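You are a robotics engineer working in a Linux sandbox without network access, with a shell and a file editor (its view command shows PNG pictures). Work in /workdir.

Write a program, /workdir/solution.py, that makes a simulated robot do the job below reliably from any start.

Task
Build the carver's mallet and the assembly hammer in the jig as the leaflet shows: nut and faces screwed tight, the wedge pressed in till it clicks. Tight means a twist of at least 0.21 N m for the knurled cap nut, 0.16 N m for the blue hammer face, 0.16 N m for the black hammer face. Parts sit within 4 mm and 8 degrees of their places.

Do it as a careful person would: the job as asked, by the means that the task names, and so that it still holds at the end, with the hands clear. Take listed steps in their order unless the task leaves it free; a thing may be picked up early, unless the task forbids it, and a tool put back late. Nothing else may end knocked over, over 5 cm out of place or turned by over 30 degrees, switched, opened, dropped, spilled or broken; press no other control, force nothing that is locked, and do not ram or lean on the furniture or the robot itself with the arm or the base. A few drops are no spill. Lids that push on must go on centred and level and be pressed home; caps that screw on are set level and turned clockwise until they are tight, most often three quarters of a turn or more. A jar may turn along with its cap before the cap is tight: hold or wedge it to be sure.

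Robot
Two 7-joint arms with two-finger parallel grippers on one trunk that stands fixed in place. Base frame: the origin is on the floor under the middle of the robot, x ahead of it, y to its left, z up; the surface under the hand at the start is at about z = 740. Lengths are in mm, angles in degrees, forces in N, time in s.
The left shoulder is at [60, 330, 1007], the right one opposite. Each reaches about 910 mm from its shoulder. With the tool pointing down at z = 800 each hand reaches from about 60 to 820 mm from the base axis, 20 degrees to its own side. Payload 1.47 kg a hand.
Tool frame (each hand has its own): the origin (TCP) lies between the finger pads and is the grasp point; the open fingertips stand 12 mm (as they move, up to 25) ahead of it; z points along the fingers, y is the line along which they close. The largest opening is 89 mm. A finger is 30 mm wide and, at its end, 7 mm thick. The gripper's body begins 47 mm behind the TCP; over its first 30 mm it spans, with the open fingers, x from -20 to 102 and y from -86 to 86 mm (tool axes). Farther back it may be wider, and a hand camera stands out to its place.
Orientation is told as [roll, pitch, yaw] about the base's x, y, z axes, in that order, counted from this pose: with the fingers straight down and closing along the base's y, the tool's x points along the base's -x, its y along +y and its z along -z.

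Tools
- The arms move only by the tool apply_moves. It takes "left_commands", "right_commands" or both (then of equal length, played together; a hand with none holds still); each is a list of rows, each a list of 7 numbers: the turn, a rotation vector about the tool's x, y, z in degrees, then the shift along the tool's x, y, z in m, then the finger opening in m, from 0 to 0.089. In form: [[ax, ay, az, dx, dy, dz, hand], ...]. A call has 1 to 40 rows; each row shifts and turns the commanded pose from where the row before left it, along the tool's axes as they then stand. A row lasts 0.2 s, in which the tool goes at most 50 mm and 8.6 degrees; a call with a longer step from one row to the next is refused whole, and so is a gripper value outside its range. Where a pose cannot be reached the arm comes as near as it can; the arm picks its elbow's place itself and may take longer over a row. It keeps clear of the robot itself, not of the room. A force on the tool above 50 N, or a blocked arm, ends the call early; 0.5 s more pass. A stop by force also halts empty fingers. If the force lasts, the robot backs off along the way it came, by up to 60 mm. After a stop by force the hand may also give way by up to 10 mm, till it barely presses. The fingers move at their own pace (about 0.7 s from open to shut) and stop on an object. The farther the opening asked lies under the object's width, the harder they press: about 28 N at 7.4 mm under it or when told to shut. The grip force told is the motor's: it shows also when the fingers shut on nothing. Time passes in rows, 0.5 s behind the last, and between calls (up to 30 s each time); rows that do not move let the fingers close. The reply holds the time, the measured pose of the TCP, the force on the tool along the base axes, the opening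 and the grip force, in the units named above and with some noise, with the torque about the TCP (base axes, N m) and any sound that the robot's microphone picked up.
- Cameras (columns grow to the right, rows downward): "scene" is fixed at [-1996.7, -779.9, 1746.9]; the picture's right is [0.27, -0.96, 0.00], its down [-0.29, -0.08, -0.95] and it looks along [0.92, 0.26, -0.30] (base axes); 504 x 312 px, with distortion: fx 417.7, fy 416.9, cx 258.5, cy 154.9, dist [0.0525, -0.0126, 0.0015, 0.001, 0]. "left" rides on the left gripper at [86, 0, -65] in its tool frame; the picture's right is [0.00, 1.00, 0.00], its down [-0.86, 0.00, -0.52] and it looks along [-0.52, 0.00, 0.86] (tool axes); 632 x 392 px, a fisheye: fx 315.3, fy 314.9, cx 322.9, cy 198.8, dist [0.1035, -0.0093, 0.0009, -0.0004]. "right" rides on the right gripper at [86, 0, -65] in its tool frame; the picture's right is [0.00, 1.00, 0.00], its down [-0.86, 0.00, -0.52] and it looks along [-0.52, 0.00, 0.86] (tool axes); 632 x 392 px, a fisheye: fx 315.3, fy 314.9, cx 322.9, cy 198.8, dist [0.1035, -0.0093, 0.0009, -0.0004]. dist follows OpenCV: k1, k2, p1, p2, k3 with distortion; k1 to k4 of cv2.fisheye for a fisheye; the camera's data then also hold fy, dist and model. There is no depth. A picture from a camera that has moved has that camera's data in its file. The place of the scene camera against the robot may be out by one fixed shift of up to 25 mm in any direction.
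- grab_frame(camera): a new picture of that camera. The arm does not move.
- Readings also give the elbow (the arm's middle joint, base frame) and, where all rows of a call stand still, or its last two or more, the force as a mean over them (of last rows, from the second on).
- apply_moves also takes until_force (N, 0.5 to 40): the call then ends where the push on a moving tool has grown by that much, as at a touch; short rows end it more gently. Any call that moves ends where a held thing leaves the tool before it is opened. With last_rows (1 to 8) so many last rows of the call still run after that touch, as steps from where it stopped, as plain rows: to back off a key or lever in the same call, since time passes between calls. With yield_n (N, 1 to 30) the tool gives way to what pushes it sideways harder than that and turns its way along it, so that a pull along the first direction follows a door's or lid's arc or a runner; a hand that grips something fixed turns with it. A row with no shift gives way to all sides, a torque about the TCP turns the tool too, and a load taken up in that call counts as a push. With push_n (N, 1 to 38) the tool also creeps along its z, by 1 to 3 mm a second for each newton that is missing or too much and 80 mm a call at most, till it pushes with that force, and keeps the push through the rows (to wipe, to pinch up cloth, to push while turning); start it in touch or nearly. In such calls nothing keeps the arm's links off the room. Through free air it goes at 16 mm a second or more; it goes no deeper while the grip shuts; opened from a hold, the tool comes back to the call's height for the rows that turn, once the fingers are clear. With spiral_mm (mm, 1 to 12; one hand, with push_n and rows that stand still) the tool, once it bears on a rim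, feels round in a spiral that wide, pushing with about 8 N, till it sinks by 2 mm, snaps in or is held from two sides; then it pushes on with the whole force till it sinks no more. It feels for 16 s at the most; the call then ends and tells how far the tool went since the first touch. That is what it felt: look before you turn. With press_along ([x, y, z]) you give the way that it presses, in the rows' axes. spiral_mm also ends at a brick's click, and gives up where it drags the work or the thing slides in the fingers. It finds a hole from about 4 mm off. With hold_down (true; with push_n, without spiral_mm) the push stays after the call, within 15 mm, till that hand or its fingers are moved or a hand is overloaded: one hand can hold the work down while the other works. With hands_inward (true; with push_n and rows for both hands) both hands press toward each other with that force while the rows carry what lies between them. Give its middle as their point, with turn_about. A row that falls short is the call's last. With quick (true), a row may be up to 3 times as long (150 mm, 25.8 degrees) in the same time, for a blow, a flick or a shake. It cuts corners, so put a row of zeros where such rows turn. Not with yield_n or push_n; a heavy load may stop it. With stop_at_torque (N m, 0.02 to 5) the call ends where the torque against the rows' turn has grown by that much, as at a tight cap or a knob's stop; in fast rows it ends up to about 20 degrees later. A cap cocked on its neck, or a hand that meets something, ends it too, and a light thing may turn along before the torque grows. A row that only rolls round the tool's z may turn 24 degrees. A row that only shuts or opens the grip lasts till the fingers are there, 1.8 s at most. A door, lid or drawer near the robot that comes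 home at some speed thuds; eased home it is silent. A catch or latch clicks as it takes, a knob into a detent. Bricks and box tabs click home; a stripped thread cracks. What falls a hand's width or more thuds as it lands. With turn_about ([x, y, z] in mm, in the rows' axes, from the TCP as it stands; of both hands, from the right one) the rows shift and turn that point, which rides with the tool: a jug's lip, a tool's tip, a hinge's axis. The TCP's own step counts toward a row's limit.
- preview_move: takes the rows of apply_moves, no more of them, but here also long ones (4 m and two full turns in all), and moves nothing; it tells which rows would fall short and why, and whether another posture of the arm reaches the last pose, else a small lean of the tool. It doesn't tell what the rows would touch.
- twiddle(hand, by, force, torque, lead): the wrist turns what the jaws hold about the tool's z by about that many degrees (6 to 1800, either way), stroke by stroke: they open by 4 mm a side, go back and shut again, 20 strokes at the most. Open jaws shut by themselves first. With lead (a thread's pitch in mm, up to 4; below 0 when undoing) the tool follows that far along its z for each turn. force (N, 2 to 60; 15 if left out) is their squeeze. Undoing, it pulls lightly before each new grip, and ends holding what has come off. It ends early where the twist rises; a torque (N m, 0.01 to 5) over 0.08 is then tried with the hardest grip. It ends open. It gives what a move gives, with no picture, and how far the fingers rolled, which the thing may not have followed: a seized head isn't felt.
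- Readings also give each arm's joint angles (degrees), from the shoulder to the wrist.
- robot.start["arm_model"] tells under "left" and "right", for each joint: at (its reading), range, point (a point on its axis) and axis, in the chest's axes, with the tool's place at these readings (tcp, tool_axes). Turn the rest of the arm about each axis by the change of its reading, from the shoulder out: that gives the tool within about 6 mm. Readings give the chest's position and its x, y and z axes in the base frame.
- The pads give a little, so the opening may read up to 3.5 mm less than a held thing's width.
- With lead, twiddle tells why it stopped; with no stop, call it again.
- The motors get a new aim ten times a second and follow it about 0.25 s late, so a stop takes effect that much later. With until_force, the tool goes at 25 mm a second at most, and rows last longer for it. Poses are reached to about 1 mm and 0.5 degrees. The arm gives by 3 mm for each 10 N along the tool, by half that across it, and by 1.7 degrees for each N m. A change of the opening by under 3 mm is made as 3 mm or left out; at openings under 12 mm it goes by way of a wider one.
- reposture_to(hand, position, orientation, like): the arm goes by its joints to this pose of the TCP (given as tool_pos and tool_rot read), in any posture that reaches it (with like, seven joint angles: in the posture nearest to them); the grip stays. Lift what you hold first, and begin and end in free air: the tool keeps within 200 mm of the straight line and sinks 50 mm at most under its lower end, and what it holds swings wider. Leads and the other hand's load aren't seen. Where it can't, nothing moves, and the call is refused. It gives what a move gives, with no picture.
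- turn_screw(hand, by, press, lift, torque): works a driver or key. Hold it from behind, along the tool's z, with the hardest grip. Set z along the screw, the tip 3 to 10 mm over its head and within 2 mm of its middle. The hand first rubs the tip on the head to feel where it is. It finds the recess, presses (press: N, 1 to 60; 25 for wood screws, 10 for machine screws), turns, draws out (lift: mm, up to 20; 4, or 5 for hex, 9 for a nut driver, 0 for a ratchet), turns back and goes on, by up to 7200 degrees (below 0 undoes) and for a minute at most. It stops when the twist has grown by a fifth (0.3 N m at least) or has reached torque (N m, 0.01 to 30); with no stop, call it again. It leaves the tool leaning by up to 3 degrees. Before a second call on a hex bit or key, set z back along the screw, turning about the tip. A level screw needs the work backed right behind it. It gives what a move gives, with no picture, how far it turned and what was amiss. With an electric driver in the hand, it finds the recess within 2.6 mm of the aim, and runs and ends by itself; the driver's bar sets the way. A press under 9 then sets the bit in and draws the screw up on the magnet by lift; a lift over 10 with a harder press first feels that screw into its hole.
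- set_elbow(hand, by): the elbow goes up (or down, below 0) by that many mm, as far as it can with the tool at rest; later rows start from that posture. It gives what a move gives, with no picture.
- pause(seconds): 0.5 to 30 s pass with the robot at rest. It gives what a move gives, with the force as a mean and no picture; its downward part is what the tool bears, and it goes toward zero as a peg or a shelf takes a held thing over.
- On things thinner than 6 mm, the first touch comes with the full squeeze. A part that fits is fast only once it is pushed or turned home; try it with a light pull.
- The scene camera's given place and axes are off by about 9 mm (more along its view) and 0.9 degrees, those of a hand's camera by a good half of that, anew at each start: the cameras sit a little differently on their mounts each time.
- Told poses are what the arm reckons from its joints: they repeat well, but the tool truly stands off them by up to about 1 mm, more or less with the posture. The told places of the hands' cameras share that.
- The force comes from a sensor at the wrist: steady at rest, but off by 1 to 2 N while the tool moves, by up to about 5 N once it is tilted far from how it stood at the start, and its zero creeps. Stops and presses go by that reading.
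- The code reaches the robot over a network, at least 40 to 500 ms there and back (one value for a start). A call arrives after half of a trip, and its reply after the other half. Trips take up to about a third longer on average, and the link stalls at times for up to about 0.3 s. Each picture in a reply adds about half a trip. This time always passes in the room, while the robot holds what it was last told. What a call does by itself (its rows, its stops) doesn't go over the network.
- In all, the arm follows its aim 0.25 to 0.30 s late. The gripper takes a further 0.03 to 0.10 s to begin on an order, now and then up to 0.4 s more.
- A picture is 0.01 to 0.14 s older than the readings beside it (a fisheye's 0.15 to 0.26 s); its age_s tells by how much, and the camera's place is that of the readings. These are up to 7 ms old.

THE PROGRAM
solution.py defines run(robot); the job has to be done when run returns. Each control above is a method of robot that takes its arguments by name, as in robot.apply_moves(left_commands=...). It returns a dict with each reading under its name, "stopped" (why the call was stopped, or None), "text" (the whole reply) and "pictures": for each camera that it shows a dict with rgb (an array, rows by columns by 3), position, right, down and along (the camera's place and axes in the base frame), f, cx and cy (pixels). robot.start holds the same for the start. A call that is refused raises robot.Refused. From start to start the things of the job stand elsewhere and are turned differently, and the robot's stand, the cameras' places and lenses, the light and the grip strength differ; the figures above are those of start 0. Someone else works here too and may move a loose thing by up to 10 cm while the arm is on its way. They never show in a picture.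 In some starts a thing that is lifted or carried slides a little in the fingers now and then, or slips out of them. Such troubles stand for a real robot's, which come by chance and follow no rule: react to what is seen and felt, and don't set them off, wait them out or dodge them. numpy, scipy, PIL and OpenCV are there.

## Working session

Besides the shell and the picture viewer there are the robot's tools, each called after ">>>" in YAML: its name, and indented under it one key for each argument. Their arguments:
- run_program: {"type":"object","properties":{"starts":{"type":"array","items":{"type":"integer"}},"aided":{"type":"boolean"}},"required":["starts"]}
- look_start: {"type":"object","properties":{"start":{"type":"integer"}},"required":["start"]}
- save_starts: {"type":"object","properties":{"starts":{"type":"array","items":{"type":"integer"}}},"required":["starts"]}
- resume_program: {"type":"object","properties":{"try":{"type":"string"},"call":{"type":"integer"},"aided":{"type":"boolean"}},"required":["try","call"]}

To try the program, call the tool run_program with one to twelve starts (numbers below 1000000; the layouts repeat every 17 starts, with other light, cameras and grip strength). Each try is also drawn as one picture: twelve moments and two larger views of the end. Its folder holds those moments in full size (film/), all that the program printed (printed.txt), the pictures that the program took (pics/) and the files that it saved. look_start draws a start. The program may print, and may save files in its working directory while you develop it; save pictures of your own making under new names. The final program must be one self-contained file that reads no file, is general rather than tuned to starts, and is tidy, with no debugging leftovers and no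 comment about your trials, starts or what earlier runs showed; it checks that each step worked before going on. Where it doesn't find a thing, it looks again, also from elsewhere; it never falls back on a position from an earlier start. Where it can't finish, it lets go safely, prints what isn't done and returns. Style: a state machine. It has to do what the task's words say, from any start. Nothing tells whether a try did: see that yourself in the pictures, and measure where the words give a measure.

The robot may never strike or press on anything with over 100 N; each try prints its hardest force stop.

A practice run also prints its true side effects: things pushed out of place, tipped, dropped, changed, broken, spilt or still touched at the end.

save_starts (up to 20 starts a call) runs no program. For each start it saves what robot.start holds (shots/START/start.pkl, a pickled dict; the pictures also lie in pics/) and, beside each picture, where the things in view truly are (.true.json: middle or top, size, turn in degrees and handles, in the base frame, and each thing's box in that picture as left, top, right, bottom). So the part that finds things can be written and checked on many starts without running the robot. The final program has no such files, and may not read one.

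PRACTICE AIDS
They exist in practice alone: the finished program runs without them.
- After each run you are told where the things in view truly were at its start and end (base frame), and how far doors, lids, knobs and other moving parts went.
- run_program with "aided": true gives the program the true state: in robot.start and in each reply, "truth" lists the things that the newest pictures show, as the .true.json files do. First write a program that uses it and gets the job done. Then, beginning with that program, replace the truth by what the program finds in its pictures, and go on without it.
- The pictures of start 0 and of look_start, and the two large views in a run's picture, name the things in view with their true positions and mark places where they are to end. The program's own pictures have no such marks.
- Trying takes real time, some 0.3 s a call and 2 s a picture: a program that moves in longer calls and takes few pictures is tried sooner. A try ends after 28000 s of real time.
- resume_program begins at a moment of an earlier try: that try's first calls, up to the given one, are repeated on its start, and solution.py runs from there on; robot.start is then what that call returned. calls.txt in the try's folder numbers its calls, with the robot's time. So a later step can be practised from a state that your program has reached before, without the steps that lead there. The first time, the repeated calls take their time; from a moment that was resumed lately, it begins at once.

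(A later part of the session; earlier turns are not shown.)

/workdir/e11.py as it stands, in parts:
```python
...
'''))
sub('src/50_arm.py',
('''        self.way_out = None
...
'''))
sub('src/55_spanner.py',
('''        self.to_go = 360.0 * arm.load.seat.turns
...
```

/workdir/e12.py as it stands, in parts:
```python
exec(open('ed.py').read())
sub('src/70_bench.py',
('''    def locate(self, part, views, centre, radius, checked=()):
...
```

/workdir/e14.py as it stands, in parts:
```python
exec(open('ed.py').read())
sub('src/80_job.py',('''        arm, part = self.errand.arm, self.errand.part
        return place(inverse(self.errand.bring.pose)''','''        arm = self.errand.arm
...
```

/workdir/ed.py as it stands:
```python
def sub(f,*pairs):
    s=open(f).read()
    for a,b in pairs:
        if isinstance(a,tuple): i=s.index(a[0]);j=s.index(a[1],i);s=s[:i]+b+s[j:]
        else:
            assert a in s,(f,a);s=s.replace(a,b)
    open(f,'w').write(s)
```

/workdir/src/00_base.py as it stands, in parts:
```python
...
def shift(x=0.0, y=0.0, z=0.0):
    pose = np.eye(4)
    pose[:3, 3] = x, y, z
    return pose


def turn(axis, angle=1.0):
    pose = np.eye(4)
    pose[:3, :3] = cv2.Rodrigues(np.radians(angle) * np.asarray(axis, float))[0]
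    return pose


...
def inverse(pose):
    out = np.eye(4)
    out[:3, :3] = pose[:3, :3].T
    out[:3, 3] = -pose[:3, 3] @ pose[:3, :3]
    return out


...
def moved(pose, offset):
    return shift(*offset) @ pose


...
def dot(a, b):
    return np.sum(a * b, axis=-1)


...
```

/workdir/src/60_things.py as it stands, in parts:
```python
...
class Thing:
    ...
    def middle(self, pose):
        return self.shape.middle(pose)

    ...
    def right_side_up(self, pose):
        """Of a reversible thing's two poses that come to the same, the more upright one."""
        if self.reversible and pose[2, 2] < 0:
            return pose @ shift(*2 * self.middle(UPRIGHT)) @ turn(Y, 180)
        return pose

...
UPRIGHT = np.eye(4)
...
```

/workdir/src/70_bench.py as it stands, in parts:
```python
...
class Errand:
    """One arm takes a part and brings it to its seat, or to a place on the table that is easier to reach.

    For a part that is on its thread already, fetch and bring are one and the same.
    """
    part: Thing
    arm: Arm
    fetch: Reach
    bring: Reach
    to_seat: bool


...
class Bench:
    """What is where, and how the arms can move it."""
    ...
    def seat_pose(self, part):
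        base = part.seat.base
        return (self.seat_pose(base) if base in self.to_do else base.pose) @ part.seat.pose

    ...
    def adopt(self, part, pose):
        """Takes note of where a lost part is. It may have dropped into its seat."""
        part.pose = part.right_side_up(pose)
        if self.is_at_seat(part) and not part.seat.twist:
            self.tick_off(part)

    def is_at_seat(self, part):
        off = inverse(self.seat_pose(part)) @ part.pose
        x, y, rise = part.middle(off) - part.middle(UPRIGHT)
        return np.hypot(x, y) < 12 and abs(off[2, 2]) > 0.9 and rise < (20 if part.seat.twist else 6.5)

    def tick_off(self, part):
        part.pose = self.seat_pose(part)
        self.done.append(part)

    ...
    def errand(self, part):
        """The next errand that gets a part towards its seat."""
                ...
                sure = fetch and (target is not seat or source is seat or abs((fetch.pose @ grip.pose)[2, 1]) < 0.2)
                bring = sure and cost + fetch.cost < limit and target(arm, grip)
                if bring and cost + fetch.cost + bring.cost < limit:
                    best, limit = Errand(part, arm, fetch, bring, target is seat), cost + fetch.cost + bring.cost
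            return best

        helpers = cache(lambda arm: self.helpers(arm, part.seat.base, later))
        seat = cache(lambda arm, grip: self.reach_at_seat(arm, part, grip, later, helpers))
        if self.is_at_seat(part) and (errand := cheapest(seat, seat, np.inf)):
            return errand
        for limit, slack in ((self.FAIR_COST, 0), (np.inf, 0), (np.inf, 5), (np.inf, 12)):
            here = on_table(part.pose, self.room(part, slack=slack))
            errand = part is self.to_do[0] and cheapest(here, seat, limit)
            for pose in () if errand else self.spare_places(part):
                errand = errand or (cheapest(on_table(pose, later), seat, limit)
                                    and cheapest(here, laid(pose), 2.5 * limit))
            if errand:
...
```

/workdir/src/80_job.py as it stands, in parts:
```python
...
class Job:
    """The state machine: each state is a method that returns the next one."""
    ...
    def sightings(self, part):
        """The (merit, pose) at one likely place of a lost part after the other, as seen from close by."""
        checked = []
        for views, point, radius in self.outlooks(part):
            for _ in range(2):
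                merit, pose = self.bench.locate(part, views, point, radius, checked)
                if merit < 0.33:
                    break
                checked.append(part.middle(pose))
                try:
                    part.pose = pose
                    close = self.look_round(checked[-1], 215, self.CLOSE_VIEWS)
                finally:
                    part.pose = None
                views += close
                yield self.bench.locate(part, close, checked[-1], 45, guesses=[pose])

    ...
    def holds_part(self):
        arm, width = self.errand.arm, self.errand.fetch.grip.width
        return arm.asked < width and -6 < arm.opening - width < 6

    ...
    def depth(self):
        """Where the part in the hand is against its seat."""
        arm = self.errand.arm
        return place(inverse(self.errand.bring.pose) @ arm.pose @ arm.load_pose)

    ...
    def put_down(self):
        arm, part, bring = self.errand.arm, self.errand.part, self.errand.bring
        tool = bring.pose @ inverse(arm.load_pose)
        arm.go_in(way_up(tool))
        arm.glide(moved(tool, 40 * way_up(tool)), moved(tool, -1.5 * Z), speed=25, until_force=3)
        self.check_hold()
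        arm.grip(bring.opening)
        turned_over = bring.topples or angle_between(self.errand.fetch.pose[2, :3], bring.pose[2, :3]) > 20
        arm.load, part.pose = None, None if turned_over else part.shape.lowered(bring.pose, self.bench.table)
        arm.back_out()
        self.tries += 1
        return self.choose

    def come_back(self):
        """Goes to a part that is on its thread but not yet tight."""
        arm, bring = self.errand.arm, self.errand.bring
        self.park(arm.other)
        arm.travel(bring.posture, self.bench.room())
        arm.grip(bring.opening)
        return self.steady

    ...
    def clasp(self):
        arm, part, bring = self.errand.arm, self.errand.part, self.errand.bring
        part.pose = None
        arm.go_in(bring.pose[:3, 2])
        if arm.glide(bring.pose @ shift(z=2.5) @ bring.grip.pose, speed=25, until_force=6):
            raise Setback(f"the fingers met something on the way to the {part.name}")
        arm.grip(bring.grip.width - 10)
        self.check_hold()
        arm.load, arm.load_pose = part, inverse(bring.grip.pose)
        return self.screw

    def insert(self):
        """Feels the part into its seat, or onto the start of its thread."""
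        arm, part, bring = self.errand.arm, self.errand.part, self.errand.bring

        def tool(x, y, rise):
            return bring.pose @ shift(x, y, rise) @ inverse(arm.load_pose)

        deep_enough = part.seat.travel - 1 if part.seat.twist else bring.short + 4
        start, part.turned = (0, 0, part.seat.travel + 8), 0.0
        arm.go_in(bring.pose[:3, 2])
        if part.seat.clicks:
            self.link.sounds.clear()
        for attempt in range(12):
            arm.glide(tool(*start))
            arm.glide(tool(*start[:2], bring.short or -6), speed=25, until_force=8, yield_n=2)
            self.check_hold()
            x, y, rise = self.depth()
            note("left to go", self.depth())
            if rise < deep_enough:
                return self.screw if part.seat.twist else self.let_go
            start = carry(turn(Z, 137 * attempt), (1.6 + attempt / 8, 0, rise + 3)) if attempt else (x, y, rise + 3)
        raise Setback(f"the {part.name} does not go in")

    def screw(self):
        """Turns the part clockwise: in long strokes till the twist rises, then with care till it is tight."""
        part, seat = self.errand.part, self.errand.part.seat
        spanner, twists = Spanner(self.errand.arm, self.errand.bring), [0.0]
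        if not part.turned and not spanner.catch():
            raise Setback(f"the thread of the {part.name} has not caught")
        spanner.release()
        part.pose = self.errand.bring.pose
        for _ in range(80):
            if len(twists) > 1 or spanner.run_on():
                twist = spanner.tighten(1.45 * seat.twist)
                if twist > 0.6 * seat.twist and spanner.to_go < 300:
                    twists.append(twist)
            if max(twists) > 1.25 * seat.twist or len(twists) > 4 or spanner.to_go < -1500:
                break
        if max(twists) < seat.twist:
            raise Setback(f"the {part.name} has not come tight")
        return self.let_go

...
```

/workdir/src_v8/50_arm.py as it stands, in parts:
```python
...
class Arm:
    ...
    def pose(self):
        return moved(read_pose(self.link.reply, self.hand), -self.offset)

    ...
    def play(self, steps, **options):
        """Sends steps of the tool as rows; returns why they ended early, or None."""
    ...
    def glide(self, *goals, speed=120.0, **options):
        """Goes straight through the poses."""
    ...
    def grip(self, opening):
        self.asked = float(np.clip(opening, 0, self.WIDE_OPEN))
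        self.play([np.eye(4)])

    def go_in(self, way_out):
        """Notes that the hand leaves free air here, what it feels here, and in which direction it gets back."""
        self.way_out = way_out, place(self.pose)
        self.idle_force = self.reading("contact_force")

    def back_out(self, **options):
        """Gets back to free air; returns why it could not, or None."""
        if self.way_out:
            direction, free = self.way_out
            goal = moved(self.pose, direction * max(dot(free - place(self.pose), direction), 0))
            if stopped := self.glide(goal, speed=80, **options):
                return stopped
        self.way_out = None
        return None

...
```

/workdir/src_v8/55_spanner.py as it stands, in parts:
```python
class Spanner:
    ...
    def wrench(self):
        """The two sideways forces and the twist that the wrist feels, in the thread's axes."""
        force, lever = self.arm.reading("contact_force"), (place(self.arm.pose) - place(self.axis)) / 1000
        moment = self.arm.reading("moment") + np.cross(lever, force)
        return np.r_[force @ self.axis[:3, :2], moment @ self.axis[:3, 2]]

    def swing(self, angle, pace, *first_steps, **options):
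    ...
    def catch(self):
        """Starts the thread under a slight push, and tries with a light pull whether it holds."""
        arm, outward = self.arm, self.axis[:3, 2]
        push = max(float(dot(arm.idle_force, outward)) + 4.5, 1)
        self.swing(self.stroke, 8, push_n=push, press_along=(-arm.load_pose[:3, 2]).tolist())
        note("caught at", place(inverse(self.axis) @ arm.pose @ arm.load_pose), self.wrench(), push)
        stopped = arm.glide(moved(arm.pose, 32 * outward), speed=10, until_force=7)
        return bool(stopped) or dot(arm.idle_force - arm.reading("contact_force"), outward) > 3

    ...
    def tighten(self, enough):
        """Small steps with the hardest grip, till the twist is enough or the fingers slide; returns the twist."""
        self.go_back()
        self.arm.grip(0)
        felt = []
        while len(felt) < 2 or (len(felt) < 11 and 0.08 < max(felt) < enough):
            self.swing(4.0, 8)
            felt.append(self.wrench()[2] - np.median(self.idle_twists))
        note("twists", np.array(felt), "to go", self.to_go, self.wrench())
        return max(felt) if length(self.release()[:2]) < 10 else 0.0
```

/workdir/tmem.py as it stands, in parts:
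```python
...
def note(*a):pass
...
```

```bash
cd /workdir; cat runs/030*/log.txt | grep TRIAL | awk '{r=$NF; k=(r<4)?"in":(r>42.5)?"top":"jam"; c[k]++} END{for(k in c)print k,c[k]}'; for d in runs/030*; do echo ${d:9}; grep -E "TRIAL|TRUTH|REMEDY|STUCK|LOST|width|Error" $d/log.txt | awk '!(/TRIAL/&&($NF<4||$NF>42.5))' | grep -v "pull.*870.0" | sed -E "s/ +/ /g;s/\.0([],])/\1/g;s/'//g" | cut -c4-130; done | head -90
```

```text
in 358
jam 23
top 14
start102
TRIAL [-0.63 -0.74 0. -0.44 -0.42 -5.22] 41.507
TRUTH jam (handle, [576, -120, 870], 0, -88.0) (r head, [576, -120, 1006], 89, -36.0)
TRUTH lift4 (handle, [575, -120, 870], 0, -92.0) (r head, [576, -120, 1010], 89, -35.0)
REMEDY again 1.102
TRIAL [ 1.55 -0.07 0. 0.61 0.19 -0.23] 27.905
TRUTH jam (handle, [576, -120, 872], 1, -91.0) (r head, [578, -120, 994], 91, 169.0)
TRUTH lift4 (handle, [576, -119, 877], 1, -91.0) (r head, [579, -120, 999], 91, 168.0)
REMEDY again 25.316
REMEDY wiggle 1.436
TRUTH pull 1.1 (handle, [579, -119, 890], 2, -92.0) (r head, [582, -119, 986], 91, 165.0)
TRUTH pull 0.8 (handle, [576, -118, 871], 1, -90.0) (r head, [577, -117, 987], 89, -105.0)
TRIAL [-0.33 0.05 0. 0.01 -0.81 -5.55] 38.904
TRUTH jam (handle, [575, -120, 870], 0, -90.0) (r head, [575, -119, 1006], 90, 12.0)
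TRUTH lift4 (handle, [575, -120, 870], 0, -90.0) (r head, [576, -119, 1011], 90, 13.0)
REMEDY again 0.108
TRIAL [ 0.45 0.46 0. -0.77 0.43 -6.29] 41.006
TRUTH jam (handle, [576, -119, 870], 1, -90.0) (r head, [577, -117, 1007], 89, -135.0)
TRUTH lift4 (handle, [575, -120, 870], 0, -90.0) (r head, [577, -117, 1011], 89, -137.0)
REMEDY again 0.006
start113
TRIAL [-0.18 0.89 0. -0.33 -0.77 -1.95] 27.418
TRUTH jam (handle, [475, -120, 870], 0, 90.0) (r head, [476, -119, 994], 89, -167.0)
TRUTH lift4 (handle, [475, -119, 875], 0, 90.0) (r head, [476, -119, 999], 89, -169.0)
REMEDY again 22.235
REMEDY rock -0.553
TRIAL [ 0.6 -0.22 0. 0.38 -0.01 -1.95] 25.228
TRUTH jam (handle, [475, -120, 872], 0, 88.0) (r head, [477, -120, 992], 90, -178.0)
TRUTH lift4 (handle, [475, -120, 877], 0, 88.0) (r head, [477, -120, 997], 90, -178.0)
REMEDY again 21.537
REMEDY wiggle -0.543
TRIAL [-0.83 -0.51 0. 1.84 -0.85 2.12] 19.786
TRUTH jam (handle, [475, -121, 873], 0, 91.0) (r head, [476, -121, 987], 91, 158.0)
TRUTH lift4 (handle, [475, -121, 878], 0, 91.0) (r head, [476, -121, 992], 91, 157.0)
REMEDY again -0.498
TRUTH pull 1.4 (handle, [475, -121, 885], 0, 91.0) (r head, [476, -121, 981], 91, 144.0)
TRUTH pull 1.0 (handle, [475, -120, 886], 0, 91.0) (r head, [475, -120, 982], 90, 161.0)
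start114
TRIAL [-0.19 0.71 0. -0.72 -0.35 -6.67] 41.787
TRUTH jam (handle, [576, -170, 870], 0, -89.0) (r head, [576, -169, 1007], 89, -39.0)
TRUTH lift4 (handle, [575, -170, 870], 0, -89.0) (r head, [576, -169, 1010], 89, -37.0)
REMEDY again 13.584
REMEDY wiggle -0.102
TRIAL [-1.6 -0.39 0. 0.49 0.43 2.42] 21.679
TRUTH jam (handle, [574, -170, 873], 0, -89.0) (r head, [574, -170, 988], 91, 168.0)
TRUTH lift4 (handle, [574, -170, 878], 0, -89.0) (r head, [574, -170, 993], 91, 169.0)
REMEDY again 0.186
TRUTH pull 1.4 (handle, [576, -169, 889], 1, -90.0) (r head, [577, -169, 985], 89, -158.0)
TRIAL [ 0.17 -1.02 0. -0.23 0.75 6.6 ] 41.681
TRUTH jam (handle, [576, -170, 870], 0, -88.0) (r head, [577, -170, 1006], 90, -169.0)
TRUTH lift4 (handle, [575, -170, 870], 0, -88.0) (r head, [577, -170, 1011], 90, -169.0)
REMEDY again 0.582
TRIAL [ 0.48 0.36 0. 1.16 -2.23 -3. ] 5.5
TRUTH jam (handle, [575, -170, 870], 0, -92.0) (r head, [575, -169, 971], 90, 10.0)
TRUTH lift4 (handle, [575, -170, 873], 0, -92.0) (r head, [575, -169, 976], 90, 9.0)
REMEDY again 0.302
TRIAL [ 0.33 -0.61 0. -1.17 -0.47 4.95] 40.393
TRUTH jam (handle, [576, -169, 870], 1, -93.0) (r head, [577, -169, 1007], 89, -95.0)
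TRUTH lift4 (handle, [575, -170, 870], 0, -93.0) (r head, [577, -169, 1011], 89, -96.0)
REMEDY again 40.497
REMEDY rock -0.407
start115
TRUTH pull 1.8 (handle, [526, -20, 885], 1, -91.0) (r head, [527, -21, 981], 90, 168.0)
TRIAL [ 0.59 0.7 0. 1.12 0.75 -6.09] 37.936
TRUTH jam (handle, [526, -18, 871], 1, -92.0) (r head, [527, -16, 1007], 91, 115.0)
TRUTH lift4 (handle, [525, -20, 870], 0, -92.0) (r head, [527, -17, 1011], 91, 120.0)
REMEDY again -4.77
TRUTH pull 0.9 (handle, [524, -18, 889], 1, -88.0) (r head, [524, -17, 986], 87, -109.0)
start116
start117
TRIAL [-0.03 -1.32 0. -2.08 -0.34 9.91] 40.659
TRUTH jam (handle, [526, -70, 870], 0, -91.0) (r head, [526, -69, 1007], 88, -62.0)
TRUTH lift4 (handle, [525, -70, 870], 0, -91.0) (r head, [526, -69, 1011], 88, -64.0)
REMEDY again 40.766
TRUTH open (handle, [525, -70, 870], 0, -90.0) (r head, [524, -69, 1007], 88, -38.0)
width 50.0
REMEDY open 40.574
REMEDY rock 31.571
REMEDY wiggle 30.479
REMEDY 16 27.483
REMEDY hard 9.266
TRIAL [ 0.21 0.05 0. 0.44 0.27 -3.09] 14.75
TRUTH jam (handle, [526, -71, 870], 1, -87.0) (r head, [526, -68, 1004], 79, -78.0)
TRUTH lift4 (handle, [526, -71, 870], 1, -88.0) (r head, [526, -68, 1008], 79, -77.0)
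REMEDY again 11.455
TRUTH open (handle, [525, -70, 870], 0, -91.0) (r head, [525, -70, 966], 90, 73.0)
width 50.4
REMEDY open 10.96
REMEDY wiggle 9.177
REMEDY 16 8.109
```

```bash
cd /workdir; for d in runs/030_start{118,119,120,121}; do echo ${d:9}; grep -E "TRIAL|TRUTH|REMEDY|STUCK|LOST|width|Error" $d/log.txt | awk '!(/TRIAL/&&($NF<4||$NF>42.5))' | grep -v "pull.*870.0" | grep -v lift4 | sed -E "s/ +/ /g;s/\.0([],])/\1/g;s/'//g" | cut -c4-130; done | head -50; grep -B2 -A16 "TRIAL.*27.905" runs/030_start102/log.txt | grep -v TRUTH | sed -E "s/ +/ /g;s/'//g; s/q \[[^]]*\]//" | cut -c1-160 | head -12; grep -A9 "TRIAL.*27.418" runs/030_start113/log.txt | grep -v TRUTH | sed -E "s/ +/ /g;s/'//g; s/q \[[^]]*\]//" | cut -c1-260 | tail -4
```

```text
start118
TRUTH pull 0.8 (handle, [477, -69, 890], 1, -91.0) (r head, [478, -69, 986], 89, -168.0)
TRIAL [ 0.94 0.3 0. -0.82 0.89 -3.57] 39.652
TRUTH jam (handle, [476, -69, 870], 1, -88.0) (r head, [477, -67, 1006], 89, -141.0)
REMEDY again -1.047
start119
TRIAL [-1.07 0.51 0. 1.74 -2.68 1.44] 20.091
TRUTH jam (handle, [575, -119, 872], 0, -87.0) (r head, [573, -120, 984], 92, 39.0)
REMEDY again 17.607
TRUTH open (handle, [575, -119, 870], 0, -87.0) (r head, [575, -119, 966], 90, 49.0)
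width 50.0
REMEDY open 17.408
REMEDY 16 16.222
REMEDY hard 12.694
REMEDY wiggle 11.376
REMEDY rock 9.919
TRIAL [-0.03 -0.68 0. -1.14 0.16 -0.38] 41.939
TRUTH jam (handle, [574, -121, 871], 0, -89.0) (r head, [576, -120, 999], 85, -149.0)
REMEDY again 40.546
REMEDY 16 8.183
REMEDY hard 7.422
REMEDY wiggle 7.214
REMEDY rock 7.034
TRUTH open (handle, [578, -120, 871], 1, -89.0) (r head, [580, -119, 966], 90, -175.0)
width 50.0
REMEDY open 6.634
TRIAL [ 0.56 0.75 0. 0.82 -0.87 -2.58] 35.867
TRUTH jam (handle, [575, -121, 871], 1, -91.0) (r head, [577, -123, 996], 90, -179.0)
REMEDY again 30.993
REMEDY 16 6.44
REMEDY hard 0.867
TRUTH pull 2.0 (handle, [577, -121, 872], 1, -91.0) (r head, [579, -122, 968], 90, 180.0)
TRIAL [ 0.8 -0.72 0. 1.01 -0.98 1.6 ] 41.858
TRUTH jam (handle, [565, -125, 913], 7, -87.0) (r head, [576, -124, 1008], 90, -174.0)
REMEDY again 41.56
TRUTH open (handle, [569, -126, 912], 8, -87.0) (r head, [583, -125, 1007], 90, -178.0)
width 49.6
REMEDY open 41.368
REMEDY rock 40.199
REMEDY 16 38.73
REMEDY hard 11.763
REMEDY wiggle 12.161
TRUTH pull 1.1 (handle, [571, -123, 928], 9, -86.0) (r head, [586, -121, 1025], 89, -170.0)
TRUTH second pull (handle, [563, -125, 913], 7, -87.0) (r head, [575, -123, 1015], 89, -172.0)
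STUCK
start120
TRUTH pull 0.9 (handle, [476, -219, 889], 1, 91.0) (r head, [477, -219, 986], 89, -159.0)
TRUTH pull 1.2 (handle, [476, -220, 890], 1, 92.0) (r head, [477, -219, 986], 89, -145.0)
start121
216 361.4 apply r 1 [577.9, -119.1, 1025.0] F [0.5, -0.2, -2.2] M [0.04, 0.04, 0.01] o 49.5 27.7 
217 363.5 apply r 12 {until_force: 8, yield_n: 2} [578.3, -119.1, 1000.3] F [0.7, -0.1, -2.9] M [0.01, -0.17, 0.0] o 49.5 27.3  stopped in row 8 (right hand): t
 # TRIAL [ 1.55 -0.07 0. 0.61 0.19 -0.23] 27.905
219 364.7 apply r 1 [578.5, -118.8, 1005.8] F [0.9, 0.1, -2.6] M [-0.04, -0.13, 0.0] o 49.5 27.9 
221 366.5 apply r 8 {until_force: 8, yield_n: 2} [579.5, -118.6, 997.7] F [1.4, -0.1, -2.6] M [-0.01, -0.15, -0.01] o 49.5 27.2  stopped in row 5 (right hand): 
 # REMEDY again 25.316
222 368.8 apply r 8 {push_n: 8} [580.3, -118.2, 992.6] F [0.8, 0.0, 4.8] M [-0.07, -0.18, 0.01] o 49.5 28.1 
223 370.7 apply r 6 {until_force: 8, yield_n: 2} [581.9, -118.0, 973.8] F [0.5, 0.4, -1.8] M [-0.11, -0.14, -0.01] o 49.5 27.7  stopped in row 6 (right hand): t
 # REMEDY wiggle 1.436
224 371.8 apply r 2 [582.3, -118.0, 993.8] F [0.2, 0.1, -2.4] M [-0.02, -0.14, 0.0] o 49.5 28.2 
226 374.2 apply r 6 {until_force: 8, yield_n: 2} [583.4, -118.2, 973.8] F [0.1, 0.1, -1.9] M [-0.02, -0.01, -0.01] o 49.5 28.0  stopped in row 6 (right hand): t
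227 375.3 apply r 1 [583.3, -118.2, 973.8] F [0.3, 0.2, 0.0] M [-0.02, 0.02, 0.0] o 60.9 0.0 
262 399.3 apply r 8 {push_n: 8} [478.5, -119.1, 980.7] F [-0.2, -0.3, 4.3] M [-0.02, -0.33, 0.02] o 49.7 22.7 
263 400.9 apply r 4 {until_force: 8, yield_n: 2} [479.6, -118.3, 971.1] F [-0.5, -0.2, 1.0] M [0.04, -0.15, 0.01] o 49.7 22.8  stopped in row 4 (right hand): the force on the tool changed by as much as was asked; the commanded pose now lies on the rows line, a
 # REMEDY rock -0.553
264 401.9 apply r 2 [479.4, -118.5, 991.0] F [-0.7, -0.1, -1.2] M [0.02, -0.11, 0.0] o 49.7 21.9 
```

```bash
cd /workdir; cat > e15.py <<'E'
exec(open('ed.py').read())
sub('src/70_bench.py',
(('''        if self.is_at_seat(part) and not part.seat.twist:''','''    def tick_off('''),'''        if self.way_left(part) < 6.5 and not part.seat.twist:
            self.tick_off(part)

    def way_left(self, part):
        """How far a part that lies in line with its seat has yet to go; endless for any other."""
        off = inverse(self.seat_pose(part)) @ part.pose
        x, y, rise = part.middle(off) - part.middle(UPRIGHT)
        return rise if np.hypot(x, y) < 12 and abs(off[2, 2]) > 0.9 and rise > -25 else np.inf

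'''),
('if self.is_at_seat(part) and (errand :=','if self.way_left(part) < max(20, part.seat.travel - 10) and (errand :='),
('For a part that is on its thread already, fetch','For a part that is partly on already, fetch'))
sub('src/80_job.py',
('"""Goes to a part that is on its thread but not yet tight."""','"""Goes to a part that is partly on, but not yet home or tight."""'),
('''        arm.grip(bring.opening)
        return self.steady
''','''        arm.grip(bring.opening)
        return self.steady if bring.helper else self.clasp
'''),
('''        part.pose = None
        arm.go_in(bring.pose[:3, 2])
        if arm.glide(bring.pose @ shift(z=2.5) @ bring.grip.pose, speed=25, until_force=6):''',
'''        offset = 2.5 * bring.pose[:3, 2] if part.seat.twist else part.middle(part.pose) - part.middle(bring.pose)
        part.pose = None
        arm.go_in(bring.pose[:3, 2])
        if arm.glide(moved(bring.pose, offset) @ bring.grip.pose, speed=25, until_force=6):'''),
('''inverse(bring.grip.pose)
        return self.screw
''','''inverse(bring.grip.pose)
        return self.screw if part.seat.twist else self.wiggle
'''),
('''                return self.screw if part.seat.twist else self.let_go
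''','''                return self.screw if part.seat.twist else self.let_go
            if attempt and rise < part.seat.travel - 10:
                return self.wiggle
'''),
('''    def screw(self):''','''    def wiggle(self):
        """Works a part that binds further on. It is not pulled back, as that could lift what it sticks on."""
        arm, bring = self.errand.arm, self.errand.bring
        steps = [arm.load_pose @ turn(Z, angle) @ inverse(arm.load_pose) for angle in (2, 2, -2, -2, -2, -2, 2, 2)]
        for _ in range(3):
            if self.holds_part() and self.depth()[2] > bring.short + 4:
                arm.play(steps, **arm.pushing(8))
                arm.glide(moved(arm.pose, (bring.short - 2 - self.depth()[2]) * Z), speed=25, until_force=8, yield_n=2)
                note("wiggled", self.depth())
        return self.let_go

    def screw(self):'''))
sub('src/50_arm.py',('''    def back_out(self, **options):''','''    def pushing(self, force):
        """The options of a move that pushes the load along its axis with this force."""
        idle = dot(self.idle_force, (self.pose @ self.load_pose)[:3, 2])
        return {"push_n": max(float(idle) + force, 1), "press_along": (-self.load_pose[:3, 2]).tolist()}

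    def back_out(self, **options):'''))
sub('src/55_spanner.py',('''        push = max(float(dot(arm.idle_force, outward)) + 4.5, 1)
        self.swing(self.stroke, 8, push_n=push, press_along=(-arm.load_pose[:3, 2]).tolist())
''','''        self.swing(self.stroke, 8, **arm.pushing(4.5))
'''),('self.wrench(), push)','self.wrench())'))
E
python3 e15.py; grep -n is_at_seat src/*.py; python3 final.py; cat > x_wig.py <<'E'

WG = Counter()
old_insert, old_seated, old_adopt = Job.insert, Bench.shows_seated, Bench.adopt
def x_kind(): return int(np.sum(JOB[0].link.robot.start['pictures']['left']['rgb'][::7, ::7])) % 12
def x_insert(self):
    arm, part, bring = self.errand.arm, self.errand.part, self.errand.bring
    if part.name != ['hammer head', 'collar', 'mallet handle', 'hammer handle', 'red ring', 'hammer head'][x_kind() % 6]: return old_insert(self)
    tool = lambda rise: bring.pose @ shift(z=rise) @ inverse(arm.load_pose)
    arm.go_in(Z); arm.glide(tool(part.seat.travel + 8))
    if arm.glide(tool(part.seat.travel - 17), speed=25, until_force=8, yield_n=2): arm.back_out(); return old_insert(self)
    return self.wiggle
def x_seated(self, part, view):
    WG[part.name] += 1
    return old_seated(self, part, view) and not (part.name == 'hammer head' and WG[part.name] == 1 and x_kind() % 3 == 0)
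def x_adopt(self, part, pose):
    old_adopt(self, part, pose)
    if part.name == 'hammer head' and part in self.done and WG[part.name] == 1: self.done.remove(part); part.pose = part.right_side_up(pose)
Job.insert, Bench.shows_seated, Bench.adopt = x_insert, x_seated, x_adopt
E
python3 mk.py --with x_wig.py
```

```text
2219 lines; long: [] note []
unused [] attrs []
undefined []
```

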